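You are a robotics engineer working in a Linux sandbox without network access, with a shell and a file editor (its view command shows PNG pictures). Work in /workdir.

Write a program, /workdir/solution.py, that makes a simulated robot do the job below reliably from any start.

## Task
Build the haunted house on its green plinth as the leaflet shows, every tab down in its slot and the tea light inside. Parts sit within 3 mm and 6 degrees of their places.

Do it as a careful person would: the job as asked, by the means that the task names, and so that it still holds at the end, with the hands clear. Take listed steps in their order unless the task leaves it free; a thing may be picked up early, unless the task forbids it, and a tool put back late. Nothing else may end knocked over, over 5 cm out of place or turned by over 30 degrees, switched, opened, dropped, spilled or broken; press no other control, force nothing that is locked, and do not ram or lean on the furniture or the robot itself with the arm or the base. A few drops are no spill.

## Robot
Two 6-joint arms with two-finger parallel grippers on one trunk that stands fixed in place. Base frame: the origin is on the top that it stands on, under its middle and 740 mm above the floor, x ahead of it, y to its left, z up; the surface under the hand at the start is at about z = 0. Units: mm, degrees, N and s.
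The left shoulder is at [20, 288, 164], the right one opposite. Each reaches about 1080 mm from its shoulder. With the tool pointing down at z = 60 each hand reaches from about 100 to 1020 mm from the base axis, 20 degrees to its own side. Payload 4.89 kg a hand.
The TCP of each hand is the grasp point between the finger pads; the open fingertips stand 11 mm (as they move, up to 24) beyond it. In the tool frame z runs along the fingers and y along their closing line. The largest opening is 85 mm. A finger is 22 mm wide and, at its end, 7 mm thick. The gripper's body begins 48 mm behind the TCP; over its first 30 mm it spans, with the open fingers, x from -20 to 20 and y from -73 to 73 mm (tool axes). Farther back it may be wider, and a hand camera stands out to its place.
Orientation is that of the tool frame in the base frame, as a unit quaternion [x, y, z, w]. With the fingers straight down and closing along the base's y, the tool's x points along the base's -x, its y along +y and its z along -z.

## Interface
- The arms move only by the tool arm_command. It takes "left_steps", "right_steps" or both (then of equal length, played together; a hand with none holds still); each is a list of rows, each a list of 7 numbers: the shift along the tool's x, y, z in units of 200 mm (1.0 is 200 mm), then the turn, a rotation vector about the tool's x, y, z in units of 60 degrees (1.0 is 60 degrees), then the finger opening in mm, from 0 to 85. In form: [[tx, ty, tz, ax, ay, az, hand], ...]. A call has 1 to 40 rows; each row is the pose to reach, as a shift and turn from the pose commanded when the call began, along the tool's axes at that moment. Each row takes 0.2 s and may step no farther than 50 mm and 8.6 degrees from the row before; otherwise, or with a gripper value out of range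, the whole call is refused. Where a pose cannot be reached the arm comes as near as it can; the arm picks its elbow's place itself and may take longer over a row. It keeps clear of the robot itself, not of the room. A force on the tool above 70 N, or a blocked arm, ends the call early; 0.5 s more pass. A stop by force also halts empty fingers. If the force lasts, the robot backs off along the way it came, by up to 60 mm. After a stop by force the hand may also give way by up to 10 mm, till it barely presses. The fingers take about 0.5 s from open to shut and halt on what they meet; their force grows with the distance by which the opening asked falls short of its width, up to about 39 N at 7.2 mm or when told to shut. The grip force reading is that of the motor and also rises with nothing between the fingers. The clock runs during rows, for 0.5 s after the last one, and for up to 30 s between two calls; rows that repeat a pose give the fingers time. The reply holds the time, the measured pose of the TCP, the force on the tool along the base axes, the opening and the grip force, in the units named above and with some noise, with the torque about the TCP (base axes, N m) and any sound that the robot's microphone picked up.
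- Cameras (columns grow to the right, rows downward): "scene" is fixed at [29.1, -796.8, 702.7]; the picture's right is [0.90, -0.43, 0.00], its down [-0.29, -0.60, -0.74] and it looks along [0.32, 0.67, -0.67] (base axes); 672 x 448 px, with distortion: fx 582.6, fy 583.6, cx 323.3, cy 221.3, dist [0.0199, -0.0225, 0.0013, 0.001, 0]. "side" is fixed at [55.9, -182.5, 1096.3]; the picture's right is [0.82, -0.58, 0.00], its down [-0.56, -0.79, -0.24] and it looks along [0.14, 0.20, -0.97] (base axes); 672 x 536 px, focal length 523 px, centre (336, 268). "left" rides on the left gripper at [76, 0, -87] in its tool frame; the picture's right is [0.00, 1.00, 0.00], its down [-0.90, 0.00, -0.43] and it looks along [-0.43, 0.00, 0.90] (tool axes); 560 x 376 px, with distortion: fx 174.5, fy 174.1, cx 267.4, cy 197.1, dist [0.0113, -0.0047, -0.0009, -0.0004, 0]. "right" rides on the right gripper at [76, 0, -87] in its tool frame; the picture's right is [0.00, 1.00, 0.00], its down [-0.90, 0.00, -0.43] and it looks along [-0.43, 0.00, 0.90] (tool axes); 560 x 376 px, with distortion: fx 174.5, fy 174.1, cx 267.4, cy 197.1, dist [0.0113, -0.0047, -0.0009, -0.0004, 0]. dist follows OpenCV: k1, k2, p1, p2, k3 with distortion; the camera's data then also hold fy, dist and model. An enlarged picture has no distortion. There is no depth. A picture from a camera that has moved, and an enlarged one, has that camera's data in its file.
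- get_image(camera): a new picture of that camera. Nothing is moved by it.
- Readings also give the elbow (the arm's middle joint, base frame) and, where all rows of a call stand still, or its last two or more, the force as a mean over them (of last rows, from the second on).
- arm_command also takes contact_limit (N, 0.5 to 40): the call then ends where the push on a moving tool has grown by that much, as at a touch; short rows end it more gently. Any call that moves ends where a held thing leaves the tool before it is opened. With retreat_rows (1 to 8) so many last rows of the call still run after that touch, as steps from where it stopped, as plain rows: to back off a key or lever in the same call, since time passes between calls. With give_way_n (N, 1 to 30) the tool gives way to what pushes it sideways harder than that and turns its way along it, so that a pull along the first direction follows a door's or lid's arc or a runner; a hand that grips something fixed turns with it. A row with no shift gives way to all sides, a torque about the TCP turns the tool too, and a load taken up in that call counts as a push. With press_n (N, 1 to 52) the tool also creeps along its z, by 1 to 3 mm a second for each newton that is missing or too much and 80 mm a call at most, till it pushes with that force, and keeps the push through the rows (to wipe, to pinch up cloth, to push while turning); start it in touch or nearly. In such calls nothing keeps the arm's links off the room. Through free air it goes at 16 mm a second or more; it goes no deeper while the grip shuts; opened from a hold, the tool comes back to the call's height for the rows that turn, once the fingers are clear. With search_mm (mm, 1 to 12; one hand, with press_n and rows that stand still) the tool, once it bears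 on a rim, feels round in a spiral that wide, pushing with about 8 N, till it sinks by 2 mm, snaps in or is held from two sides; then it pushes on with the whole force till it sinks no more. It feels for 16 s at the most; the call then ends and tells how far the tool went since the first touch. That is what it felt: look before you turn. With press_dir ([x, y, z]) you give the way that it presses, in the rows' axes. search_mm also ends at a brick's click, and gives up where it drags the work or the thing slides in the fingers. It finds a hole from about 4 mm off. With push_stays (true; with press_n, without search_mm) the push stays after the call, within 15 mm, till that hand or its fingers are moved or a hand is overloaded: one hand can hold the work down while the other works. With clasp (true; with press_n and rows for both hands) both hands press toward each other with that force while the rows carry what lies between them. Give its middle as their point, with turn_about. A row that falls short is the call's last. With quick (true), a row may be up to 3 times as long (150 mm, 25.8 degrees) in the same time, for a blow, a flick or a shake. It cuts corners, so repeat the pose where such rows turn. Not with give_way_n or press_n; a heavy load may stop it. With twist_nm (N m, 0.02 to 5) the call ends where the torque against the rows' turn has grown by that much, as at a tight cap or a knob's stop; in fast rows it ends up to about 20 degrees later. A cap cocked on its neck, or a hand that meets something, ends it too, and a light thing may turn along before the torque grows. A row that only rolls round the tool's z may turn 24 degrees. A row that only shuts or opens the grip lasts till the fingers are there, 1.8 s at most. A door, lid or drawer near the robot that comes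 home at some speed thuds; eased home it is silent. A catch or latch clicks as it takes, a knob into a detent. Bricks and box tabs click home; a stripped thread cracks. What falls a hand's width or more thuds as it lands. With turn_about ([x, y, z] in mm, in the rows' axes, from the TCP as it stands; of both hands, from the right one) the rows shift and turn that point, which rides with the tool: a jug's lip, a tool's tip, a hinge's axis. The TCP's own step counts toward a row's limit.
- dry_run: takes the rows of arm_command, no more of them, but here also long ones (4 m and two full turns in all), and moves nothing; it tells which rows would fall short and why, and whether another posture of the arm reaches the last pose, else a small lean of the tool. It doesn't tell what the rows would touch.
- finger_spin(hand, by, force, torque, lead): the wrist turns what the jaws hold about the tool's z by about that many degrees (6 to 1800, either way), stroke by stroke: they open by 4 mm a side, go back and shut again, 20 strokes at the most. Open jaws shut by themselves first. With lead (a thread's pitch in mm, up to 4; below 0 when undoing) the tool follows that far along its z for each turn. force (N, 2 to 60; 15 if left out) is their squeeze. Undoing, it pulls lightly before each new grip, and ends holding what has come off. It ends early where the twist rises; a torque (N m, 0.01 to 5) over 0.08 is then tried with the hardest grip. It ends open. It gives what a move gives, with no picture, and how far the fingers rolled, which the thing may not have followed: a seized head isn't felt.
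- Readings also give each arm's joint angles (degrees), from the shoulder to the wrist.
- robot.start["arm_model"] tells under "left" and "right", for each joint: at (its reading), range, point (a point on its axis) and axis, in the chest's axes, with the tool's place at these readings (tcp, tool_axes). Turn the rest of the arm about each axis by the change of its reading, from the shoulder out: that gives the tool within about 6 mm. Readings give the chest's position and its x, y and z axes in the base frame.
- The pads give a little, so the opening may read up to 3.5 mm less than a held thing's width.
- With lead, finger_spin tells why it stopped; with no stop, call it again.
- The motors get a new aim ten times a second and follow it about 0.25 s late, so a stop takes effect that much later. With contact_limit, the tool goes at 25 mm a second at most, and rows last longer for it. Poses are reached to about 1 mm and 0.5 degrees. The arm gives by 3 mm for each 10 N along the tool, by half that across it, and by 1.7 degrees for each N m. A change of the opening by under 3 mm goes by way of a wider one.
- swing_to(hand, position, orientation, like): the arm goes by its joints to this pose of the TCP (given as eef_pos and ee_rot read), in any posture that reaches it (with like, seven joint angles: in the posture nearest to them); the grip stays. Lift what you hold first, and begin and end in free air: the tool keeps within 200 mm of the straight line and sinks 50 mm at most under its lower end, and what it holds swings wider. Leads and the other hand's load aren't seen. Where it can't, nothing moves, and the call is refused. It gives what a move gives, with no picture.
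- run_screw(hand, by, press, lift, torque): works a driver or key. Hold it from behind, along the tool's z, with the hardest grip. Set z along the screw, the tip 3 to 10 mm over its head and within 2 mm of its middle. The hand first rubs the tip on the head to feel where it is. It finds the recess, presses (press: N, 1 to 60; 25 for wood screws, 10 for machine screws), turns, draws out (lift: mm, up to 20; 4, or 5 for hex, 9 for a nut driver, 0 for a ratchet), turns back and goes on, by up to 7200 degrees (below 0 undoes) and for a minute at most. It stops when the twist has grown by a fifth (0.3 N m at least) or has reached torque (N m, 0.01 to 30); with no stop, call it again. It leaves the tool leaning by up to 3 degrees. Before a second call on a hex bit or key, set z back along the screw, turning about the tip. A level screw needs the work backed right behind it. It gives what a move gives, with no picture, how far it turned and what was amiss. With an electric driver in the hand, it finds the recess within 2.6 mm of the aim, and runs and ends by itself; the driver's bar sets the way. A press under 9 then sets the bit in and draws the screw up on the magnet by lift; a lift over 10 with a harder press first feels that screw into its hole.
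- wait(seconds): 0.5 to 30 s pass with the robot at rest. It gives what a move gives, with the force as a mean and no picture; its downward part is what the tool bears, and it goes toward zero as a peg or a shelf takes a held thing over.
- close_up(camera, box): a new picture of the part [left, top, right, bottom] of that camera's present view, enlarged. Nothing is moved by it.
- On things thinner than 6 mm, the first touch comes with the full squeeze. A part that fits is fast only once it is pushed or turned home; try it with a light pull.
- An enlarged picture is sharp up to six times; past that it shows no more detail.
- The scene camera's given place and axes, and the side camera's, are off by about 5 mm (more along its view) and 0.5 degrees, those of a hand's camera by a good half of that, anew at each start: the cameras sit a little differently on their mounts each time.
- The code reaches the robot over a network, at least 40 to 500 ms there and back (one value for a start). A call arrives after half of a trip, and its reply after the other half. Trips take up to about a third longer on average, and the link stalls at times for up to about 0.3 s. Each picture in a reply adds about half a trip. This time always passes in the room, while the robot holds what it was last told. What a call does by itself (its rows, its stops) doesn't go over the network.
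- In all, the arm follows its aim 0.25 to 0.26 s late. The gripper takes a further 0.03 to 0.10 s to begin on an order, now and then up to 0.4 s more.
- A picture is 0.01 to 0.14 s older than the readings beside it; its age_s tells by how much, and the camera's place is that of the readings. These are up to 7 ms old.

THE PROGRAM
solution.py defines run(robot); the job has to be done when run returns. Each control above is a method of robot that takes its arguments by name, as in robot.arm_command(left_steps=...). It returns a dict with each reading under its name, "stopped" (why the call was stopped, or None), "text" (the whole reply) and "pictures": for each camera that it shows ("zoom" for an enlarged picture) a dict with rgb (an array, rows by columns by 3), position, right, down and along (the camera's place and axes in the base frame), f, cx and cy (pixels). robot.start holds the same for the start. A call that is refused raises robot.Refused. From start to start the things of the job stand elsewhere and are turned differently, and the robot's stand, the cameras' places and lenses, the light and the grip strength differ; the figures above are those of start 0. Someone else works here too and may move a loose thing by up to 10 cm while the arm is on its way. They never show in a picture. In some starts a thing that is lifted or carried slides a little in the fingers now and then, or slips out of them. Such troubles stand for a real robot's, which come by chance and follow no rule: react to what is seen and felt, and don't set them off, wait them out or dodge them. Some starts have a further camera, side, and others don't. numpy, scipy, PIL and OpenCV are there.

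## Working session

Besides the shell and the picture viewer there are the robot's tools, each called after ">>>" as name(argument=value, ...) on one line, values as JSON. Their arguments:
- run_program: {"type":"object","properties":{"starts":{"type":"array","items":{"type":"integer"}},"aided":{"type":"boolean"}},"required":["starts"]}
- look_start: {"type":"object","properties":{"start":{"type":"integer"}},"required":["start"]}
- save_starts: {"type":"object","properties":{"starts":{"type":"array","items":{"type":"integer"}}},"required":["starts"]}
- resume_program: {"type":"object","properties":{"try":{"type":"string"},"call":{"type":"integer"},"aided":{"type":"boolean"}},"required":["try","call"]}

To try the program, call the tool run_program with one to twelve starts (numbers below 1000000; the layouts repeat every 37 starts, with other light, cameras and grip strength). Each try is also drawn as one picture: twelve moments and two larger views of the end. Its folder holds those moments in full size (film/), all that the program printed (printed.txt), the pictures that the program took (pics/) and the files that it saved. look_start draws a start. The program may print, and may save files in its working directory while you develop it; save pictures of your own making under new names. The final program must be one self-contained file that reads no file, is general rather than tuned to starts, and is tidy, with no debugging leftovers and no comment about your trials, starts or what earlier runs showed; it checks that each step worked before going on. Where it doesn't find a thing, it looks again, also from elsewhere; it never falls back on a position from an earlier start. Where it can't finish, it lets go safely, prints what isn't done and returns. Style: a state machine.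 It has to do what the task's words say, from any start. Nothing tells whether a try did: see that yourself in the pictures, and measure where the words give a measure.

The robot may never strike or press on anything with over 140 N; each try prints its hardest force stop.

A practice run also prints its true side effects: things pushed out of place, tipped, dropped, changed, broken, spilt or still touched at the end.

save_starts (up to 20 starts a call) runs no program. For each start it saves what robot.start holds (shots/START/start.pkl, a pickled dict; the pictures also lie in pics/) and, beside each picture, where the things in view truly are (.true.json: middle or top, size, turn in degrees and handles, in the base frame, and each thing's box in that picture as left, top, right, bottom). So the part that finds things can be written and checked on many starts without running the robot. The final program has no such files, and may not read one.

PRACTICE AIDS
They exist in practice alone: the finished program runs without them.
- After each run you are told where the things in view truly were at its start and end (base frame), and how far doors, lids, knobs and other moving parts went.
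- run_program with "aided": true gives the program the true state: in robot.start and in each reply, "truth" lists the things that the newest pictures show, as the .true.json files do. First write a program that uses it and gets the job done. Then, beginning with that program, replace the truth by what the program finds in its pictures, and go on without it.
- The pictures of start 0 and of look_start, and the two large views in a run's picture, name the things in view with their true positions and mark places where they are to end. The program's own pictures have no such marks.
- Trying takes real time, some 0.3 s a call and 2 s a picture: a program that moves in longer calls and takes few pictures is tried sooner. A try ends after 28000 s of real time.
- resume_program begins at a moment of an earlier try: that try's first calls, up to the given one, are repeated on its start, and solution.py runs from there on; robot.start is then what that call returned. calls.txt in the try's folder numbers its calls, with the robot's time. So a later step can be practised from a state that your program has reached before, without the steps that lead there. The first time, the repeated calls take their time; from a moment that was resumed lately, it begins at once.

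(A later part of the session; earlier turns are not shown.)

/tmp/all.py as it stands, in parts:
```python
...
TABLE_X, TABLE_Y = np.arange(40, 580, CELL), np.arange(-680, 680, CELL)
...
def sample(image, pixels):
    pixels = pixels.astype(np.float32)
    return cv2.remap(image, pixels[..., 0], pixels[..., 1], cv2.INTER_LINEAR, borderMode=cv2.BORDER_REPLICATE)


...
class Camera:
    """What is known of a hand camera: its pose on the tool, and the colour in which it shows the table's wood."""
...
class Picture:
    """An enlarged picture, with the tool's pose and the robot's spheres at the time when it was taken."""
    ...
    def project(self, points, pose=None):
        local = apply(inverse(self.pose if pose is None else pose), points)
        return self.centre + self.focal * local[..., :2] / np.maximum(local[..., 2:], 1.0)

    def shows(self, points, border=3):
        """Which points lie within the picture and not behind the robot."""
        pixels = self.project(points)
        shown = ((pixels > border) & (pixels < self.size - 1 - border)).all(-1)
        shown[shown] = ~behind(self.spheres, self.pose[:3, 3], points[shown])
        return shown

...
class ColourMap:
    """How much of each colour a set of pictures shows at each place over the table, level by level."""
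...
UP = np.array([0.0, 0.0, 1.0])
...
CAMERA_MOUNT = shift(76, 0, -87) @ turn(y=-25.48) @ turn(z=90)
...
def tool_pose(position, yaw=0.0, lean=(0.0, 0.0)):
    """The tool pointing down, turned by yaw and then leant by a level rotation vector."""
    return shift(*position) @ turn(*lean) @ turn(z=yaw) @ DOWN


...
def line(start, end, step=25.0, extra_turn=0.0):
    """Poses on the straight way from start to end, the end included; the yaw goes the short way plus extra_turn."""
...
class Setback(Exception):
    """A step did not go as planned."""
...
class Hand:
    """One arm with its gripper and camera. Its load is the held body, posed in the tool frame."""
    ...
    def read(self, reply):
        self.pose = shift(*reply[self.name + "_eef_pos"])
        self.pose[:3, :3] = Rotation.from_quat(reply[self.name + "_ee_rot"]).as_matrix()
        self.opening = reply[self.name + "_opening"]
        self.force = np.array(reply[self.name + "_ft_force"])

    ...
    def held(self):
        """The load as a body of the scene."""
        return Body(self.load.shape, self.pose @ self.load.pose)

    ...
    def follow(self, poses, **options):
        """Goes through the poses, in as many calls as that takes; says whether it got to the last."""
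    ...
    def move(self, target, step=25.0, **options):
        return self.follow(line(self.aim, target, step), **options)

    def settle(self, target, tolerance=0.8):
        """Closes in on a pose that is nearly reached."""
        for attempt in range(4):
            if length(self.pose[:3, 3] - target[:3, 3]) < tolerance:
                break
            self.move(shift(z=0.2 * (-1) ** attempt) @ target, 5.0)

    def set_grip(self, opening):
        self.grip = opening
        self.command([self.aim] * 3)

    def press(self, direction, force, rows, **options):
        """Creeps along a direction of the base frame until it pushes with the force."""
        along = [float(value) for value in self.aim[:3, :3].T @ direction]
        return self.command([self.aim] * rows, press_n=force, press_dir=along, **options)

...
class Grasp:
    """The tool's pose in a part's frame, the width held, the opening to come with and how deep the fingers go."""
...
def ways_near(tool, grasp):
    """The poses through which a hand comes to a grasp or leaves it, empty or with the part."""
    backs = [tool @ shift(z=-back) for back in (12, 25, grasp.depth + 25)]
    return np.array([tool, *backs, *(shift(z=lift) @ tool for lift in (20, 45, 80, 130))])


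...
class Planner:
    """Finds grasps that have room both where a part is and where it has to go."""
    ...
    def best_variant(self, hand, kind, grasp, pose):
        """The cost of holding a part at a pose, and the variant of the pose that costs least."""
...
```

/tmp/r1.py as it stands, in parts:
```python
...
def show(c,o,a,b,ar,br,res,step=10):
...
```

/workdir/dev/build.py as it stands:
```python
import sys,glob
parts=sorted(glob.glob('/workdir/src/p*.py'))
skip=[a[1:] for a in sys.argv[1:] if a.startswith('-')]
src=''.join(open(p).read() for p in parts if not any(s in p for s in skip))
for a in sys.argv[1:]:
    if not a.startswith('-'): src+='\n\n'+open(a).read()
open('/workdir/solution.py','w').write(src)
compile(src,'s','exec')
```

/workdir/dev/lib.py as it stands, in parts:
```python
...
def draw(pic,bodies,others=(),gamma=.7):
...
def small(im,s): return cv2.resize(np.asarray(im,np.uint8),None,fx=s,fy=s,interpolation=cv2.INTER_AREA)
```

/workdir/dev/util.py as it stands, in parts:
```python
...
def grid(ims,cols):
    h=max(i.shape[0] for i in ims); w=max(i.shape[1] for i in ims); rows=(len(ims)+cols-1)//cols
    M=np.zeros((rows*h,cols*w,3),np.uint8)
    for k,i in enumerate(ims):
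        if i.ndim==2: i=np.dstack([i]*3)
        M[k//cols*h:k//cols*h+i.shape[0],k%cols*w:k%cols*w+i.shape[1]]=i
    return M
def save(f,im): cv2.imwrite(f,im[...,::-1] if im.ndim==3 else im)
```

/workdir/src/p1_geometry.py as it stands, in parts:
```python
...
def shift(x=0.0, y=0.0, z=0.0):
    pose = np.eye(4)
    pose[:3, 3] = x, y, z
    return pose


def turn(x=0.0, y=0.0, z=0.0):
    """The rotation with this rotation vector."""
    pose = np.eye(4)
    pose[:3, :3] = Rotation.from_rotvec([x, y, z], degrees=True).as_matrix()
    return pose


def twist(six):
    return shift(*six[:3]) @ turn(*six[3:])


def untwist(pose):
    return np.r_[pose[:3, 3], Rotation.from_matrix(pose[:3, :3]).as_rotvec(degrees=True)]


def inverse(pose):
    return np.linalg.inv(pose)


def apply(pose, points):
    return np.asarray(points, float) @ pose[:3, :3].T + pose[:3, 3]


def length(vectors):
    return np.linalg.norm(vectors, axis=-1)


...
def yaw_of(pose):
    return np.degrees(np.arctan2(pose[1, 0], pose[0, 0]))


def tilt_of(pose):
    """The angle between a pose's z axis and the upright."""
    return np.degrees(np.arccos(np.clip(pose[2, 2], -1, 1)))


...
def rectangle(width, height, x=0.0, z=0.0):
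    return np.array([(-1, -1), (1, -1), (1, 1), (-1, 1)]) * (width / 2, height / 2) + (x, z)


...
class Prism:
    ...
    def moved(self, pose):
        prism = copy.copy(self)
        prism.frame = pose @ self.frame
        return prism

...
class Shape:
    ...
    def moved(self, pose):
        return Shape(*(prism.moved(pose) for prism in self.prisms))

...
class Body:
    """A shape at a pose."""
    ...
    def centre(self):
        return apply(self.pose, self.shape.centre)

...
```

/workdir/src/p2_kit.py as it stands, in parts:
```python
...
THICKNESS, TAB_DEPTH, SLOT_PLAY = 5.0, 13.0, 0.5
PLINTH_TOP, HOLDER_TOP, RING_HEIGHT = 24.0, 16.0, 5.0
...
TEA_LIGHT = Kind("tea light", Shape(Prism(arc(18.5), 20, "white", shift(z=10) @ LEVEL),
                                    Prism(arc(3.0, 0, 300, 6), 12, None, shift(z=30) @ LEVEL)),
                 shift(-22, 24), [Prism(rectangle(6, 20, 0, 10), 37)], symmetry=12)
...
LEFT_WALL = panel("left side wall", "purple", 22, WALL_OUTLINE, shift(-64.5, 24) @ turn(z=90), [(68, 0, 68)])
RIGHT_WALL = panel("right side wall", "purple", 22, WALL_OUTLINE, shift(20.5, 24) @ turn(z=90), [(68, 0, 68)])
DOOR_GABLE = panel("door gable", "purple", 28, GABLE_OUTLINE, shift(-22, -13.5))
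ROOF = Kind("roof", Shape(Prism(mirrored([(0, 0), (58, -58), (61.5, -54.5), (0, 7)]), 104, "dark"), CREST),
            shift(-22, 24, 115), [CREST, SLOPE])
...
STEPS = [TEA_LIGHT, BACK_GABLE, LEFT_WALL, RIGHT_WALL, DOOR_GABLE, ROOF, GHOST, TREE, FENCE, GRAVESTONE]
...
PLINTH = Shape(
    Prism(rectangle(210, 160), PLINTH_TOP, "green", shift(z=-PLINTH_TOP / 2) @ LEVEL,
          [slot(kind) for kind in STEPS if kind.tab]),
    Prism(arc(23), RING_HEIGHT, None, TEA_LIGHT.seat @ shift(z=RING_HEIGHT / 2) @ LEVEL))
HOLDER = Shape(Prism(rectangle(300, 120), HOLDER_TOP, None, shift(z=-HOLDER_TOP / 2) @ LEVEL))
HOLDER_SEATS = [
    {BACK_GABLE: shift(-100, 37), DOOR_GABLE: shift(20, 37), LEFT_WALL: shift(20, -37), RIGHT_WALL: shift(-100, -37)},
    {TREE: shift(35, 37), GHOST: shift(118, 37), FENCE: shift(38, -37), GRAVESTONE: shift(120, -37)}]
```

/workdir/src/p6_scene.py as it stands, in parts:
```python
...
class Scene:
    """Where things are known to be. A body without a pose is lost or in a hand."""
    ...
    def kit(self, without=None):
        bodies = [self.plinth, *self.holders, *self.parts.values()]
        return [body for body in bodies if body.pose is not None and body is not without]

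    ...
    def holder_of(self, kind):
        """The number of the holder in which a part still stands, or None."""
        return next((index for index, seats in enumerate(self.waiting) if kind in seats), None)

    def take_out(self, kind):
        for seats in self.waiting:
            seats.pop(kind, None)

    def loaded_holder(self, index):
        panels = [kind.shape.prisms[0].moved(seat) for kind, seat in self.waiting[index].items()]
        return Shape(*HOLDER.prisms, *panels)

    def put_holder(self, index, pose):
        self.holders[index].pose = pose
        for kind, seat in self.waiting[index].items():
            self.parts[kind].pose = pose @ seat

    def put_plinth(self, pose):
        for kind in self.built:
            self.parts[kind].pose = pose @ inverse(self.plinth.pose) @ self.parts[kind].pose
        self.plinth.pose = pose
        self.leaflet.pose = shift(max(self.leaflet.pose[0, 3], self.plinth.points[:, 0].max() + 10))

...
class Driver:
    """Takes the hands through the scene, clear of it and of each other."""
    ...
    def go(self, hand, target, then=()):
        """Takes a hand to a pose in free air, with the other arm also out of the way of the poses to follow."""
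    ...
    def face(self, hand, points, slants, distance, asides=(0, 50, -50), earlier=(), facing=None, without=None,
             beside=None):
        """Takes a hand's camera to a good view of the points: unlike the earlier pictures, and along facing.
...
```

```bash
cd /workdir && cat > src/p8_finder.py <<'E'


# ----------------------------------------------------------------------------------------------------------------------
# Finding things
# ----------------------------------------------------------------------------------------------------------------------

# For the left hand: its place and yaw, and the ranges of x and y that its picture is to show.
OVERVIEWS = [((400, 240, -120), (90, 480), (0, 600)), ((330, 190, 75), (90, 500), (130, 620)),
             ((290, 130, -20), (70, 520), (-200, 350))]
CALIBRATION_VIEWS = [(10, 0, 300), (55, 50, 300), (20, -50, 270), (55, -50, 320), (25, 50, 280)]


class Finder:
    """Keeps the scene up to date from pictures."""

    def __init__(self, scene, driver, hands):
        self.scene, self.driver, self.hands = scene, driver, hands
        self.overviews = 0

    def overview(self):
        """Pictures of the whole table; each time from slightly other places."""
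        pictures, change = [], (0, 1, -1)[self.overviews % 3]
        self.overviews += 1
        for hand, ((x, y, yaw), xs, ys) in itertools.product(self.hands, OVERVIEWS):
            try:
                self.driver.go(hand, tool_pose([x + 30 * change, (y - 50 * abs(change)) * hand.side, 340],
                                               (yaw + 25 * change) * hand.side))
            except Dropped:
                raise
            except Setback:
                continue
            pictures.append(hand.photograph([(i, j * hand.side, 20) for i in xs for j in ys], 0))
        return pictures

    def learn_wood(self, pictures):
        table = np.array(list(itertools.product(range(100, 440, 10), range(-600, 600, 10), [0])), float)
        for hand in self.hands:
            seen = [sample(picture.rgb, picture.project(table[picture.shows(table)])[None])[0]
                    for picture in pictures if picture.camera is hand.camera]
            if seen:
                hand.camera.wood = np.median(np.concatenate(seen), 0)

    def best_match(self, colours, shape, rest, spread, without=None, count=3):
        """The best fit of a shape in the pictures of a colour map, among the likeliest places."""
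        others = [body for body in self.scene.kit(without) if body.shape is not HOLDER]
        taken = np.ones((len(TABLE_X), len(TABLE_Y)))
        cells = np.stack(np.meshgrid(TABLE_X, TABLE_Y, indexing="ij"), -1)
        for body in others:
            if body.shape is not PLINTH:
                taken[length(cells - body.centre[:2]) < 12] = 0
        places = colours.search(shape, shift(z=self.scene.table) @ rest, count, taken)
        matches = [fit(shape, pose, colours.pictures, np.array(spread), others) for _, pose in places]
        return max(matches, key=lambda match: match.support * bool(match))

    def find_plinth(self, colours):
        match = self.best_match(colours, PLINTH, shift(z=PLINTH_TOP), (6, 6, 3, 0, 0, 4), self.scene.plinth)
        if match:
            self.scene.put_plinth(match.pose)
        return bool(match)

    def find_holder(self, colours, index):
        self.scene.holders[index].pose = None
        for kind in self.scene.waiting[index]:
            self.scene.parts[kind].pose = None
        match = self.best_match(colours, self.scene.loaded_holder(index), shift(z=HOLDER_TOP), (6, 6, 2, 0, 0, 2.5))
        if match:
            self.scene.put_holder(index, match.pose)

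    def find_loose(self, colours, kind):
        body = self.scene.parts[kind]
        if kind is ROOF:
            match = self.best_match(colours, kind.shape, shift(z=66), (7, 7, 5, 5, 5, 6), body)
        else:
            match = self.best_match(colours, kind.shape, shift(z=4), (4, 4, 6, 8, 8, 0), body, 6)
        body.pose = match.pose if match else None

    def survey(self):
        """Finds the plinth and, roughly, everything else; says whether the plinth was found."""
        pictures = self.overview()
        self.learn_wood(pictures)
        colours = ColourMap(pictures)
        if not self.find_plinth(colours):
            return False
        for index in range(len(HOLDER_SEATS)):
            self.find_holder(colours, index)
        for kind in (ROOF, TEA_LIGHT):
            self.find_loose(colours, kind)
        for cloth in self.scene.cloths:
            score, pose = colours.search(cloth.shape, np.eye(4), 1)[0]
            cloth.pose = pose if score > 0.15 else None
        return True

    def calibrate(self):
        """Calibrates both cameras on the plinth; says whether that worked."""
        plinth, pictures = self.scene.plinth, []
        for hand in self.hands:
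            taken = []
            for slant, aside, distance in CALIBRATION_VIEWS:
                if self.driver.face(hand, plinth.points, [slant], distance, [aside], taken[-2:], without=plinth):
                    taken.append(hand.photograph(plinth.points))
            pictures += taken
        return calibrate(plinth, pictures)

    def close_views(self, body, count=2, earlier=(), margin=18.0):
        """Pictures of a body from several sides, by whichever empty hand can get there."""
        pictures = list(earlier)
        for hand in sorted(self.hands, key=lambda hand: -hand.side * body.centre[1]):
            while not hand.load and len(pictures) < len(earlier) + count and self.driver.face(
                    hand, body.points, (25, 45), 250, earlier=pictures, without=body,
                    facing=None if pictures else body.pose[:3, 1]):
                pictures.append(hand.photograph(body.points, margin))
        return pictures

    def update(self, kind, pose):
        """Notes a part's pose; a holder goes along with the parts that stand in it."""
        index = self.scene.holder_of(kind)
        if index is not None:
            holder = self.scene.holders[index]
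            seen = apply(pose, [0, 0, 0]) - apply(holder.pose @ self.scene.waiting[index][kind], [0, 0, 0])
            self.scene.put_holder(index, shift(*seen) @ holder.pose)
        self.scene.parts[kind].pose = pose

    def examine(self, kind):
        """Measures a part where it is thought to be; says whether it is there."""
        body = self.scene.parts[kind]
        spread = (5, 5, 3, 1, 1, 3) if kind.tab else (5, 5, 5, 6, 6, 5 * (kind is ROOF))
        match = fit(kind.shape, body.pose, self.close_views(body), np.array(spread), self.scene.kit(body))
        if match:
            self.update(kind, match.pose)
        return bool(match)

    def search(self, kind):
        colours = ColourMap(self.overview())
        index = self.scene.holder_of(kind)
        if index is not None:
            self.find_holder(colours, index)
        else:
            self.find_loose(colours, kind)

    def locate(self, kind):
        """Finds a part, if need be by searching the table; says whether it was found."""
        body = self.scene.parts[kind]
        for _ in range(3):
            if body.pose is not None and self.examine(kind):
                return True
            self.search(kind)
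        return body.pose is not None and self.examine(kind)
E
cat > src/p9_build.py <<'E'


# ----------------------------------------------------------------------------------------------------------------------
# The state machine
# ----------------------------------------------------------------------------------------------------------------------

class State(Enum):
    SURVEY = auto()
    NEXT_STEP = auto()
    LOCATE = auto()
    PICK = auto()
    CARRY = auto()
    LOWER = auto()
    SEAT = auto()
    RELEASE = auto()
    CHECK = auto()
    RECOVER = auto()
    STOP = auto()
    DONE = auto()


PAD_MIDDLE = shift(z=10)
# Parts that stand close beside built ones come down a little in front of their seats, along the plinth's y.
STAND_OFF = {LEFT_WALL: -6.0, RIGHT_WALL: -6.0, DOOR_GABLE: -6.0}


class Builder:
    """Each state is a method that does its work, checks it and returns the next state, or raises a Setback."""

    def __init__(self, robot):
        self.hands = left, right = Hand(robot, "left", 1), Hand(robot, "right", -1)
        left.other, right.other = right, left
        self.scene = Scene()
        self.driver = Driver(self.scene)
        self.finder = Finder(self.scene, self.driver, self.hands)
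        self.planner = Planner(self.scene, self.driver, self.hands)
        self.kind = self.hand = self.grasp = self.variant = self.trouble = None
        self.watching, self.failed, self.setbacks = False, [], 0

    def run(self):
        state = State.SURVEY
        while state is not State.DONE:
            try:
                state = getattr(self, state.name.lower())()
            except Setback as trouble:
                self.trouble, self.setbacks = trouble, self.setbacks + 1
                state = State.RECOVER if self.setbacks < 3 else State.STOP

    @property
    def part(self):
        return self.scene.parts[self.kind]

    def goal(self, lift=0.0, stand_off=False):
        """The pose of the part over its seat."""
        aside = STAND_OFF.get(self.kind, 0.0) * stand_off
        return self.scene.plinth.pose @ shift(0, aside, lift) @ self.variant

    def tool_for(self, pose):
        return pose @ inverse(self.hand.load.pose)

    @property
    def sinking(self):
        """How far the part goes down from its first possible touch to its seat."""
        return TAB_DEPTH if self.kind.tab else RING_HEIGHT

    def survey(self):
        if not (self.finder.survey() and self.finder.calibrate()):
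            raise Setback("the plinth was not found")
        return State.NEXT_STEP

    def next_step(self):
        self.kind = next((kind for kind in STEPS if kind not in self.scene.built), None)
        self.failed, self.setbacks = [], 0
        return State.LOCATE if self.kind else State.STOP

    def locate(self):
        if not self.finder.locate(self.kind):
            raise Setback("it was not found")
        return State.PICK

    def pick(self):
        plan = self.planner.plan(self.kind, self.failed)
        if plan is None:
            raise Setback("no grasp has room")
        hand, grasp, part = self.hand, self.grasp, _ = plan.hand, plan.grasp, self.part
        part.pose, clear = plan.source, shift(z=-grasp.depth - 25)
        self.failed.append(plan)
        hand.grip = grasp.opening
        self.driver.go(hand, part.pose @ grasp.pose @ clear, ways_near(part.pose @ grasp.pose, grasp))
        match = fit(self.kind.shape, part.pose, [hand.photograph(part.points, 15)],
                    np.array([1.5, 1.5, 0.5, 0.5, 0.5, 1.0]), self.scene.kit(part))
        if not match:
            raise Setback("it is no longer where it was")
        part.pose = match.pose
        tool = part.pose @ grasp.pose
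        if not (hand.move(tool @ clear) and hand.move(tool @ shift(z=-2), 10, contact_limit=5)):
            raise Setback("the fingers met something on their way to it")
        hand.settle(tool, 0.6)
        hand.set_grip(0)
        if not -4.0 < hand.opening - grasp.width < 2.0:
            raise Setback("the fingers did not close on it")
        error = untwist(inverse(hand.pose) @ tool) * (1, 0, 1, 0, 1, 0)
        hand.load = Body(self.kind.shape, twist(error) @ inverse(grasp.pose))
        upward = part.pose[:3, 2] if self.scene.holder_of(self.kind) is not None else UP
        self.scene.take_out(self.kind)
        part.pose = None
        free = shift(*(20 * upward)) @ hand.aim
        if not hand.follow([*line(hand.aim, free, 5), *line(free, shift(z=40) @ free, 14)]):
            raise Setback("it did not come free")
        return State.CARRY

    def carry(self):
        """Brings the part high over its seat, and the other hand's camera to where it sees both."""
        hand, scene = self.hand, self.scene
        grasp = Grasp(inverse(hand.load.pose), self.grasp.width, self.grasp.opening, self.grasp.depth)
        cost, seat = self.planner.best_variant(hand, self.kind, grasp, scene.seat(self.kind))
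        if not np.isfinite(cost):
            raise Setback("there is no room to put it in as it is held")
        self.variant = inverse(scene.plinth.pose) @ seat
        highest = max(body.points[:, 2].max() for body in [scene.plinth, *(scene.parts[k] for k in scene.built)])
        lift = max(highest + 25 - apply(seat, self.kind.shape.points)[:, 2].min(), 50)
        ways = ways_near(self.tool_for(seat), grasp)
        self.driver.go(hand, self.tool_for(self.goal(lift, True)), ways)
        low = Body(self.kind.shape, self.goal(self.sinking + 15))
        self.watching = self.driver.face(hand.other, low.points, (42, 60), 270, facing=hand.pose[:3, 1], beside=ways)
        return State.LOWER

    def inspect(self, doubt):
        """Measures the held part against the plinth, in pictures of both hands."""
        hand, scene = self.hand, self.scene
        near_seat = apply(scene.plinth.pose, np.c_[rectangle(110, 110, *self.kind.seat[:2, 3]), np.zeros(4)])
        points = np.concatenate([hand.held.points, np.clip(near_seat, *np.sort(scene.plinth.points, 0)[[0, -1]])])
        pictures = [each.photograph(points, 4) for each in (hand, hand.other)[:1 + self.watching]]
        for picture in pictures:
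            match = fit(PLINTH, scene.plinth.pose, [picture], np.array([2, 2, 0.7, 0, 0, 0.7]),
                        [*scene.kit(scene.plinth), hand.held])
            if not match:
                raise Setback("the plinth is no longer where it was")
            if picture is pictures[0]:
                scene.put_plinth(match.pose)
            picture.tool = scene.plinth.pose @ inverse(match.pose) @ picture.tool
        pads = inverse(PAD_MIDDLE) @ hand.load.pose
        spread = np.array([doubt, 0.6, doubt, 1.0, 1.5 * doubt, 1.0])
        match = fit(self.kind.shape.moved(pads), hand.pose @ PAD_MIDDLE, pictures, spread, scene.kit())
        if not match:
            raise Setback("it does not sit in the fingers as it should")
        hand.load.pose = inverse(hand.pose) @ match.pose @ pads
        if self.kind is TEA_LIGHT:
            hand.load.pose = hand.load.pose @ turn(z=yaw_of(inverse(hand.held.pose) @ self.goal()))

    def lower(self):
        self.inspect(4.0)
        if not self.hand.move(self.tool_for(self.goal(self.sinking + 15, True)), 15, contact_limit=5):
            raise Setback("it met something on its way down")
        self.inspect(1.5)
        return State.SEAT

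    def offset(self):
        """The held part's shift and turn from its seat, at its foot."""
        foot = shift(z=-TAB_DEPTH * bool(self.kind.tab))
        return untwist(inverse(self.goal() @ foot) @ self.hand.held.pose @ foot)

    def align(self, lift, tolerance):
        """Lines the part up over its seat, by as many small moves as the arm's coarse steps need."""
        for attempt in range(8):
            self.hand.move(self.tool_for(self.goal(lift + 0.7 * (attempt % 3))), 5.0)
            x, y, _, _, _, yaw = np.abs(self.offset())
            if x < 0.8 and y + np.radians(yaw) * self.kind.tab < tolerance + 0.02 * attempt:
                break
            error = self.offset() * (1, 1, 0, 0, 0, 1)
            foot = self.goal(lift - TAB_DEPTH * bool(self.kind.tab))
            self.hand.aim = foot @ twist(0.5 * error) @ inverse(foot) @ self.hand.aim

    def seat(self):
        hand, down = self.hand, -self.scene.plinth.pose[:3, 2]
        self.align(self.sinking + 2.5, 0.18 if self.kind.tab else 0.5)
        hand.press(down, 4, 8)
        if self.kind.tab and self.offset()[2] > TAB_DEPTH - 2.5:
            hand.press(down, 8, 2, search_mm=3)
        if self.kind.tab:
            hand.press(down, 9, 7)
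        if self.offset()[2] > 2.0:
            raise Setback("it does not go down into its seat")
        return State.RELEASE

    def release(self):
        hand = self.hand
        self.part.pose, hand.load = self.goal(), None
        hand.set_grip(self.grasp.opening)
        if not hand.move(hand.aim @ shift(z=-self.grasp.depth - 25), 12):
            raise Setback("the fingers did not come clear")
        return State.CHECK

    def check(self):
        pictures = [each.photograph(self.part.points) for each in (self.hand, self.hand.other)[:1 + self.watching]]
        match = fit(self.kind.shape, self.goal(), pictures, np.array([2, 2, 3, 2, 2, 2]), self.scene.kit(self.part))
        error = untwist(inverse(self.goal()) @ match.pose)
        if not match or length(error[:3]) > 2.2 or length(error[3:]) > 4:
            raise Setback("it does not sit in its place")
        self.scene.built.append(self.kind)
        return State.NEXT_STEP

    def recover(self):
        return State.STOP

    def stop(self):
        missing = [kind.name for kind in STEPS if kind not in self.scene.built]
        print(f"Not done: {', '.join(missing)} ({self.trouble})." if missing else "The haunted house is built.")
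        return State.DONE


def run(robot):
    Builder(robot).run()
E
sed -i 's/^    def put_plinth(self, pose):/    def put_plinth(self, pose):/' src/p6_scene.py
cat > dev/hook.py <<'E'
import pickle, time, sys, traceback
np.set_printoptions(precision=2,suppress=True,linewidth=200)
DEV=dict(t=0,pics=[],truth={},calls=0,state='')
def say(*a): print('%5.0f c%d'%(DEV['t'],DEV['calls']),*a,flush=True)
class Spy:
    def __init__(s,r): s.r=r; s.start=r.start; s.Refused=r.Refused
    def __getattr__(s,n):
        f=getattr(s.r,n)
        def g(**k):
            r=f(**k); DEV['calls']+=1; DEV['t']=r.get('time_s',DEV['t'])
            if r.get('truth'):
                for t in r['truth']: DEV['truth'][t['name']]=t
            if n=='close_up': DEV['z']=r['pictures']['zoom']
            extra=[l for l in r['text'].split('\n') if not l.startswith(('left_','right_','chest','time_s','truth'))] if n!='close_up' else []
            if r.get('stopped') or extra: say('      !',n,{a:b for a,b in k.items() if 'steps' not in a and a!='press_dir'},r.get('stopped'),'|'.join(extra)[:300])
            return r
        return g
_photo=Hand.photograph
def photograph(self,*a,**k):
    p=_photo(self,*a,**k); z=DEV['z']; p.number=len(DEV['pics']); DEV['pics'].append(1)
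    e=dict(tag=DEV['state'],hand=self.name,data=dict(z,rgb=cv2.imencode('.png',np.asarray(z['rgb']))[1]),tool=p.tool,spheres=p.spheres,mount=self.camera.mount,wood=self.camera.wood)
    with open('pics.pkl','ab') as f: pickle.dump(e,f)
    return p
Hand.photograph=photograph
_fit=fit
def name_of(shape):
    for k in STEPS:
        if k.shape.prisms[0].outline is shape.prisms[0].outline: return k.name
    return 'plinth' if shape is PLINTH else 'holder'
def fit(shape,guess,pictures,spread,others=(),**k):
    t=time.process_time(); m=_fit(shape,guess,pictures,spread,others,**k)
    say('    fit',name_of(shape),[p.number for p in pictures],'sup %.2f n%d'%(m.support,m.count),'at',m.pose[:3,3].round(1),'yaw %.1f tilt %.1f'%(yaw_of(m.pose),tilt_of(m.pose)),'d',untwist(inverse(guess)@m.pose),'%.1fs'%(time.process_time()-t))
    with open('fits.pkl','ab') as f: pickle.dump(dict(name=name_of(shape),frame=shape.prisms[0].frame,guess=guess,pose=m.pose,spread=spread,pics=[p.number for p in pictures],tools=[p.tool for p in pictures],mounts=[p.camera.mount for p in pictures],others=[(name_of(b.shape),b.pose) for b in others],state=DEV['state']),f)
    return m
def snapshot(b):
    sc=b.scene
    return dict(plinth=sc.plinth.pose,holders=[h.pose for h in sc.holders],waiting=[[k.name for k in w] for w in sc.waiting],parts={k.name:p.pose for k,p in sc.parts.items()},built=[k.name for k in sc.built],leaflet=sc.leaflet.pose,cloths=[c.pose for c in sc.cloths],
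      hands=[dict(mount=h.camera.mount,wood=h.camera.wood,pose=h.pose,aim=h.aim,grip=h.grip,opening=h.opening,load=h.load and h.load.pose) for h in b.hands],kind=b.kind and b.kind.name,hand=b.hand and b.hand.name,grasp=b.grasp and vars(b.grasp),variant=b.variant,watching=b.watching)
def restore(b,s):
    sc=b.scene; K={k.name:k for k in STEPS}
    sc.plinth.pose=s['plinth']; sc.leaflet.pose=s['leaflet']; sc.built=[K[n] for n in s['built']]
    for h,p in zip(sc.holders+sc.cloths,s['holders']+s['cloths']): h.pose=p
    sc.waiting=[{k:v for k,v in seats.items() if k.name in w} for seats,w in zip(HOLDER_SEATS,s['waiting'])]
    for n,p in s['parts'].items(): sc.parts[K[n]].pose=p
    b.kind=K.get(s['kind']); b.variant=s['variant']; b.watching=s['watching']; b.grasp=s['grasp'] and Grasp(**s['grasp'])
    for h,d in zip(b.hands,s['hands']):
        h.camera.mount,h.camera.wood,h.pose,h.aim,h.grip,h.opening=d['mount'],d['wood'],d['pose'],d['aim'],d['grip'],d['opening']
        h.load=None if d['load'] is None else Body(b.kind.shape,d['load'])
        if h.name==s['hand']: b.hand=h
def wrap(name):
    f=getattr(Builder,name)
    def g(self):
        DEV['state']=name+' '+(self.kind.name if self.kind else ''); say(DEV['state'].upper())
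        with open('states.pkl','ab') as o: pickle.dump(dict(call=DEV['calls'],state=name,**snapshot(self)),o)
        try: r=f(self)
        except Setback as e: say('  SETBACK',e); raise
        if name=='survey': say('  mounts',[untwist(inverse(CAMERA_MOUNT)@h.camera.mount) for h in self.hands],'plinth',self.scene.plinth.pose[:3,3],'cloths',[None if c.pose is None else c.pose[:2,3] for c in self.scene.cloths])
        return r
    setattr(Builder,name,g)
for st in State:
    if st is not State.DONE: wrap(st.name.lower())
_plan=Planner.plan
def plan(self,*a,**k):
    t=time.process_time(); p=_plan(self,*a,**k)
    if p: say('  plan',p.hand.name,'w%d o%d d%d'%(p.grasp.width,p.grasp.opening,p.grasp.depth),'tcp',p.grasp.pose[:3,3],'along',p.grasp.pose[:3,2],'%.1fs'%(time.process_time()-t))
    return p
Planner.plan=plan
_cmd=Hand.command
def command(self,poses,**o):
    try: r=_cmd(self,poses,**o)
    finally:
        b=DEV['b']
        if DEV['state'].startswith('seat') and self.load: say('    ',{k:v for k,v in o.items() if k!='press_dir'},'off',b.offset(),'F',self.force,'open',self.opening)
    if not r: say('      short',self.name,untwist(inverse(poses[-1])@self.pose),self.pose[:3,3],self.force)
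    return r
Hand.command=command
RESUME=None
def run(robot):
    b=DEV['b']=Builder(Spy(robot))
    if RESUME:
        f=open(RESUME[0],'rb')
        while True:
            s=pickle.load(f)
            if s['call']==RESUME[1] and (len(RESUME)<3 or s['state']==RESUME[2]): break
        restore(b,s); DEV['calls']=s['call']; Builder.survey=lambda self,old=Builder.survey: (setattr(Builder,'survey',old),State[s['state'].upper()])[1]
    b.run()
E
python3 dev/build.py dev/hook.py
```

```text
(no output)
```

>>> run_program(starts=[0], aided=true)

```text
start 0: the program ran to its end; ended at 149 s after 58 calls; force stops 0; side effects: none; picture: runs/014_start0/film.png
truly, at the start (base frame, mm): house plinth middle [400.0, -45.0, 15.0], turned 174.0 degrees; back gable middle [296.0, 342.0, 67.0], turned -95.0 degrees; side wall middle [222.0, 348.0, 44.0], turned -95.0 degrees; door gable middle [285.0, 222.0, 67.0], turned -95.0 degrees; bare tree middle [310.0, -365.0, 54.0], turned -90.0 degrees; ghost figure middle [310.0, -448.0, 41.0], turned -90.0 degrees; gravestone middle [236.0, -450.0, 32.0], turned -90.0 degrees; picket fence middle [236.0, -368.0, 27.0], turned -90.0 degrees; side wall middle [212.0, 229.0, 44.0], turned -95.0 degrees; battery tea light middle [373.0, 139.0, 18.0], turned 59.0 degrees; house roof middle [342.0, -221.0, 48.0], turned -114.0 degrees; purple t-shirt middle [482.0, -455.0, 36.0], its own corners (two of the hem, then the upper outer ends) [[483.0, -375.0, 2.0], [493.0, -447.0, 2.0], [390.0, -502.0, 1.0], [565.0, -400.0, 1.0]], the middle of its top edge [469.0, -537.0, 5.0], 19% lying open; haunted house leaflet middle [625.0, -40.0, 133.0], turned -90.0 degrees; orange t-shirt middle [478.0, 375.0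, 36.0], its own corners (two of the hem, then the upper outer ends) [[477.0, 296.0, 2.0], [467.0, 368.0, 2.0], [570.0, 422.0, 1.0], [395.0, 320.0, 1.0]], the middle of its top edge [491.0, 457.0, 5.0], 20% lying open; figure holder middle [273.0, -330.0, 8.0], turned -90.0 degrees; wall holder middle [250.0, 245.0, 8.0], turned -95.0 degrees
truly, at the end (base frame, mm): house plinth middle [400.0, -45.0, 15.0], turned 174.0 degrees; back gable middle [296.0, 342.0, 67.0], turned -95.0 degrees; side wall middle [222.0, 348.0, 44.0], turned -95.0 degrees; door gable middle [285.0, 222.0, 67.0], turned -95.0 degrees; bare tree middle [310.0, -365.0, 54.0], turned -90.0 degrees; ghost figure middle [310.0, -448.0, 41.0], turned -90.0 degrees; gravestone middle [236.0, -450.0, 32.0], turned -90.0 degrees; picket fence middle [236.0, -368.0, 27.0], turned -90.0 degrees; side wall middle [212.0, 229.0, 44.0], turned -95.0 degrees; battery tea light middle [368.0, 161.0, 18.0], turned 10.0 degrees; house roof middle [342.0, -221.0, 48.0], turned -114.0 degrees; wall holder middle [250.0, 245.0, 8.0], turned -95.0 degrees; orange t-shirt middle [478.0, 375.0, 36.0], its own corners (two of the hem, then the upper outer ends) [[477.0, 296.0, 2.0], [467.0, 368.0, 2.0], [570.0, 422.0, 1.0], [395.0, 320.0, 1.0]], the middle of its top edge [491.0, 457.0, 5.0], 20% lying open; haunted house leaflet middle [625.0, -40.0, 133.0], turned -90.0 degrees; figure holder middle [273.0, -330.0, 8.0], turned -90.0 degrees
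.17 -0.  ] 0.2s
  117 c44     fit plinth [14] sup 0.93 n384 at [398.4 -43.6  22.4] yaw 174.2 tilt 0.2 d [ 1.64  0.32 -0.89 -0.08 -0.14 -0.04] 0.2s
  117 c44     fit plinth [15] sup 0.90 n377 at [398.4 -45.6  21.3] yaw 174.2 tilt 0.2 d [ 1.35  2.34 -1.94  0.14 -0.18 -0.03] 0.2s
  117 c44   mounts [array([-1.51, -1.87, -6.26, -0.12,  0.04, -0.14]), array([-0.69,  1.48, -1.01,  0.01, -0.13, -0.04])] plinth [400.06 -45.09  23.51] cloths [array([ 468., -444.]), array([476., 380.])]
  117 c44 NEXT_STEP 
  117 c44 LOCATE TEA LIGHT
  123 c45       ! arm_command {} None left joints allow a turn about the tool's z of: [160.0, -180.0]
  128 c46       ! arm_command {} None left joints allow a turn about the tool's z of: [70.0, -270.0]
  130 c48       ! arm_command {} None left joints allow a turn about the tool's z of: [60.0, -280.0]
  130 c49     fit tea light [16, 17] sup 0.71 n246 at [372.8 139.3  -2.8] yaw 171.4 tilt 0.4 d [-2.52  4.9  -7.83  6.03  4.89 -0.02] 0.3s
  130 c49 PICK TEA LIGHT
  130 c49   plan left w37 o55 d21 tcp [-0.    0.   38.06] along [ 0.  0. -1.] 0.7s
  136 c50       ! arm_command {} None left joints allow a turn about the tool's z of: [160.0, -180.0]
  138 c51       ! arm_command {} None left joints allow a turn about the tool's z of: [190.0, -160.0]
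  138 c52     fit tea light [18] sup 0.76 n126 at [372.6 139.1  -3.4] yaw 171.4 tilt 0.4 d [ 0.1   0.2  -0.53 -0.03 -0.04  0.01] 0.1s
  139 c53       ! arm_command {} None left joints allow a turn about the tool's z of: [190.0, -160.0]
  142 c54       ! arm_command {'contact_limit': 5} None left joints allow a turn about the tool's z of: [190.0, -160.0]
  143 c55       ! arm_command {} None left joints allow a turn about the tool's z of: [190.0, -160.0]
  144 c56       ! arm_command {} None left joints allow a turn about the tool's z of: [190.0, -160.0]
  146 c57       ! arm_command {} None left joints allow a turn about the tool's z of: [190.0, -160.0]
  149 c58       ! arm_command {} stopped in row 9 (left hand): the held thing left the tool; the commanded pose is now the measured one left joints allow a turn about the tool's z of: [190.0, -160.0]|stopped in row 9 (left hand): the held thing left the tool; the commanded pose is now the measured one
  149 c58   SETBACK it slipped out of the fingers
  149 c58 RECOVER TEA LIGHT
  149 c58 STOP TEA LIGHT
Not done: tea light, back gable, left side wall, right side wall, door gable, roof, ghost, tree, fence, gravestone (it slipped out of the fingers).
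```

```bash
cd /workdir && sed -i "s/if not l.startswith(('left_','right_','chest','time_s','truth'))/if not l.startswith(('left_','right_','chest','time_s','truth','stopped in')) and 'joints allow' not in l/" dev/hook.py && cat >> dev/lib.py <<'E'
def unp(f):
    out=[]; f=open(f,'rb')
    while True:
        try: out.append(pickle.load(f))
        except EOFError: return out
def rundir(n,s=None): return sorted(glob.glob(f'/workdir/runs/{int(n):03d}_start{"*" if s is None else s}'))[0]
def getpics(d):
    P=[]
    for e in unp(d+'/pics.pkl'):
        e['data']['rgb']=cv2.imdecode(e['data']['rgb'],1); p=Picture(e['data'],Camera(e['mount'],e['wood']),e['tool'],e['spheres']); p.tag=e['tag']; p.hand=e['hand']; p.number=len(P); P.append(p)
    return P
SH={k.name:k.shape for k in STEPS}; SH.update(plinth=PLINTH,holder=HOLDER)
def fitshape(f):
    sh=SH[f['name']]; return sh.moved(f['frame']@inverse(sh.prisms[0].frame))
def showfit(P,f,scale=1):
    ims=[]
    for n,t,m in zip(f['pics'],f['tools'],f['mounts']):
        p=P[n]; p.tool=t; p.camera.mount=m
        im=draw(p,[Body(fitshape(f),f['pose'])],[Body(SH[a],b) for a,b in f['others']]); cv2.putText(im,f'{n} {p.tag}',(3,14),0,.5,(255,255,0)); ims.append(small(im,scale))
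    return ims
E
cat > dev/show.py <<'E'
# show.py run start scale cols  items: pN (picture) or fN (fit whose last picture is N, non-plinth) or gN (plinth fit)
exec(open('/workdir/dev/lib.py').read())
d=rundir(sys.argv[1],sys.argv[2]); P=getpics(d); F=unp(d+'/fits.pkl'); sc=float(sys.argv[3]); ims=[]
for a in sys.argv[5:]:
    n=int(a[1:])
    if a[0]=='p':
        im=(255*(P[n].rgb/255)**.7).astype(np.uint8).copy(); cv2.putText(im,f'{n} {P[n].tag}',(3,14),0,.5,(255,255,0)); ims.append(small(im,sc))
    else: ims+=showfit(P,[f for f in F if f['pics'] and f['pics'][-1]==n and (f['name']=='plinth')==(a[0]=='g')][-1],sc)
save('/tmp/a.png',grid(ims,int(sys.argv[4])))
E
grep -v "joints allow" runs/014_start0/printed.txt | cut -c1-170 | head -34; python3 dev/show.py 14 0 1 2 f17 f18 p6
```

```text
    0 c0 SURVEY 
   36 c16     fit plinth [0, 1, 2, 3, 4, 5] sup 0.86 n1642 at [400.  -43.4  23.3] yaw 174.2 tilt 0.0 d [ 4.02 -0.07 -0.74 -0.    0.    1.79] 1.2s
   36 c16     fit plinth [0, 1, 2, 3, 4, 5] sup 0.48 n1604 at [399.1 -45.   19. ] yaw -5.9 tilt 0.0 d [-0.7  -1.13 -4.97  0.   -0.    3.21] 1.1s
   36 c16     fit plinth [0, 1, 2, 3, 4, 5] sup 0.29 n1684 at [409.  -50.5  23.8] yaw 113.2 tilt 0.0 d [ -1.62 -21.59  -0.16   0.     0.     4.27] 1.1s
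   36 c16     fit holder [0, 1, 2, 3, 4, 5] sup 0.64 n2300 at [249.6 249.   10.2] yaw -95.3 tilt 0.0 d [-4.86 -2.69 -5.06 -0.    0.   -2.28] 1.4s
   36 c16     fit holder [0, 1, 2, 3, 4, 5] sup 0.29 n1174 at [ 493.5 -406.1   16.5] yaw 88.3 tilt 0.0 d [-5.99 -1.81  1.2  -0.   -0.    1.32] 0.8s
   36 c16     fit holder [0, 1, 2, 3, 4, 5] sup 0.29 n990 at [ 512.8 -416.6   16.5] yaw 73.6 tilt 0.0 d [-6.58  5.41  1.21  0.    0.    1.61] 0.7s
   36 c16     fit holder [0, 1, 2, 3, 4, 5] sup 0.73 n2670 at [ 273.7 -331.     9. ] yaw -89.5 tilt 0.0 d [-0.97  1.72 -6.26  0.   -0.    0.45] 1.8s
   36 c16     fit holder [0, 1, 2, 3, 4, 5] sup 0.15 n891 at [145.2 521.2  17.5] yaw 100.7 tilt 0.0 d [-2.14  3.35  2.21  0.    0.   -1.31] 0.7s
   36 c16     fit holder [0, 1, 2, 3, 4, 5] sup 0.15 n865 at [182.3 536.8  15.3] yaw 123.5 tilt 0.0 d [-1.75  3.16  0.04 -0.    0.    0.5 ] 0.6s
   36 c16     fit roof [0, 1, 2, 3, 4, 5] sup 0.82 n1060 at [ 344.6 -219.7   57.1] yaw 66.2 tilt 7.6 d [-3.02 -2.13 -8.19  0.27  7.59  2.48] 0.6s
   36 c16     fit roof [0, 1, 2, 3, 4, 5] sup 0.82 n1060 at [ 344.5 -219.6   57.1] yaw -113.8 tilt 7.6 d [ 1.87  5.46 -8.16 -0.58 -7.56 -3.95] 0.6s
   36 c16     fit roof [0, 1, 2, 3, 4, 5] sup 0.82 n1060 at [ 344.6 -219.6   57.2] yaw -113.8 tilt 7.6 d [-3.84  8.48 -8.07  1.11 -7.58 23.23] 0.6s
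   36 c16     fit tea light [0, 1, 2, 3, 4, 5] sup 0.67 n589 at [371.6 143.5   5.7] yaw 171.7 tilt 8.0 d [ 0.97 -3.39  2.4  -6.39 -4.81  0.08] 0.5s
   36 c16     fit tea light [0, 1, 2, 3, 4, 5] sup 0.43 n382 at [ 546.5 -234.2   -0.9] yaw 16.2 tilt 12.9 d [-11.48   9.25  -4.2   -5.85 -11.47   0.04] 0.4s
   36 c16     fit tea light [0, 1, 2, 3, 4, 5] sup 0.40 n508 at [549.8 152.2  -1.8] yaw -108.1 tilt 28.2 d [ 7.14 -8.18 -5.07 25.51 12.05 -0.04] 0.5s
   36 c16     fit tea light [0, 1, 2, 3, 4, 5] sup 0.22 n170 at [ 54.2 637.1  -7.6] yaw -110.9 tilt 9.1 d [  7.11   0.74 -10.9   -0.84   9.07  -0.06] 0.2s
   36 c16     fit tea light [0, 1, 2, 3, 4, 5] sup 0.16 n79 at [ 92.2 656.6   3.7] yaw -110.8 tilt 1.2 d [-0.64  0.01  0.46 -0.49 -1.15 -0.  ] 0.1s
   36 c16     fit tea light [0, 1, 2, 3, 4, 5] sup 0.43 n591 at [545.5 -73.9   5.7] yaw 139.0 tilt 18.7 d [ 15.55  10.28   2.45 -17.19   7.3   -0.08] 0.5s
  117 c44     fit plinth [6] sup 0.97 n351 at [403.9 -45.   18.2] yaw 173.9 tilt 0.2 d [-4.05  1.24 -5.03 -0.13 -0.16 -0.27] 0.2s
  117 c44     fit plinth [7] sup 0.92 n383 at [403.  -48.9  19.2] yaw 174.1 tilt 0.1 d [-3.53  5.19 -4.03 -0.08  0.07 -0.09] 0.3s
  117 c44     fit plinth [8] sup 0.97 n372 at [395.8 -46.1  18.6] yaw 174.0 tilt 0.2 d [ 3.97  3.1  -4.69  0.04  0.15 -0.23] 0.2s
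  117 c44     fit plinth [9] sup 0.94 n385 at [404.7 -49.2  20.5] yaw 174.0 tilt 0.1 d [-5.21  5.33 -2.78 -0.09  0.02 -0.2 ] 0.3s
  117 c44     fit plinth [10] sup 0.98 n380 at [398.9 -41.3  18.5] yaw 174.0 tilt 0.2 d [ 1.33 -1.96 -4.77  0.21 -0.01 -0.21] 0.2s
  117 c44     fit plinth [11] sup 0.97 n370 at [398.7 -44.5  21.5] yaw 174.2 tilt 0.4 d [ 1.23  1.23 -1.77 -0.05 -0.41  0.04] 0.2s
  117 c44     fit plinth [12] sup 0.90 n385 at [400.  -45.3  21.1] yaw 174.3 tilt 0.0 d [-0.14  1.9  -2.16  0.02 -0.04  0.06] 0.2s
  117 c44     fit plinth [13] sup 0.97 n361 at [400.9 -46.8  21.6] yaw 174.2 tilt 0.2 d [-1.24  3.27 -1.69 -0.02  0.17 -0.  ] 0.2s
  117 c44     fit plinth [14] sup 0.93 n384 at [398.4 -43.6  22.4] yaw 174.2 tilt 0.2 d [ 1.64  0.32 -0.89 -0.08 -0.14 -0.04] 0.2s
  117 c44     fit plinth [15] sup 0.90 n377 at [398.4 -45.6  21.3] yaw 174.2 tilt 0.2 d [ 1.35  2.34 -1.94  0.14 -0.18 -0.03] 0.2s
  117 c44   mounts [array([-1.51, -1.87, -6.26, -0.12,  0.04, -0.14]), array([-0.69,  1.48, -1.01,  0.01, -0.13, -0.04])] plinth [400.06 -45.09  23.51] cloths [array([ 46
  117 c44 NEXT_STEP 
  117 c44 LOCATE TEA LIGHT
  130 c49     fit tea light [16, 17] sup 0.71 n246 at [372.8 139.3  -2.8] yaw 171.4 tilt 0.4 d [-2.52  4.9  -7.83  6.03  4.89 -0.02] 0.3s
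  130 c49 PICK TEA LIGHT
```

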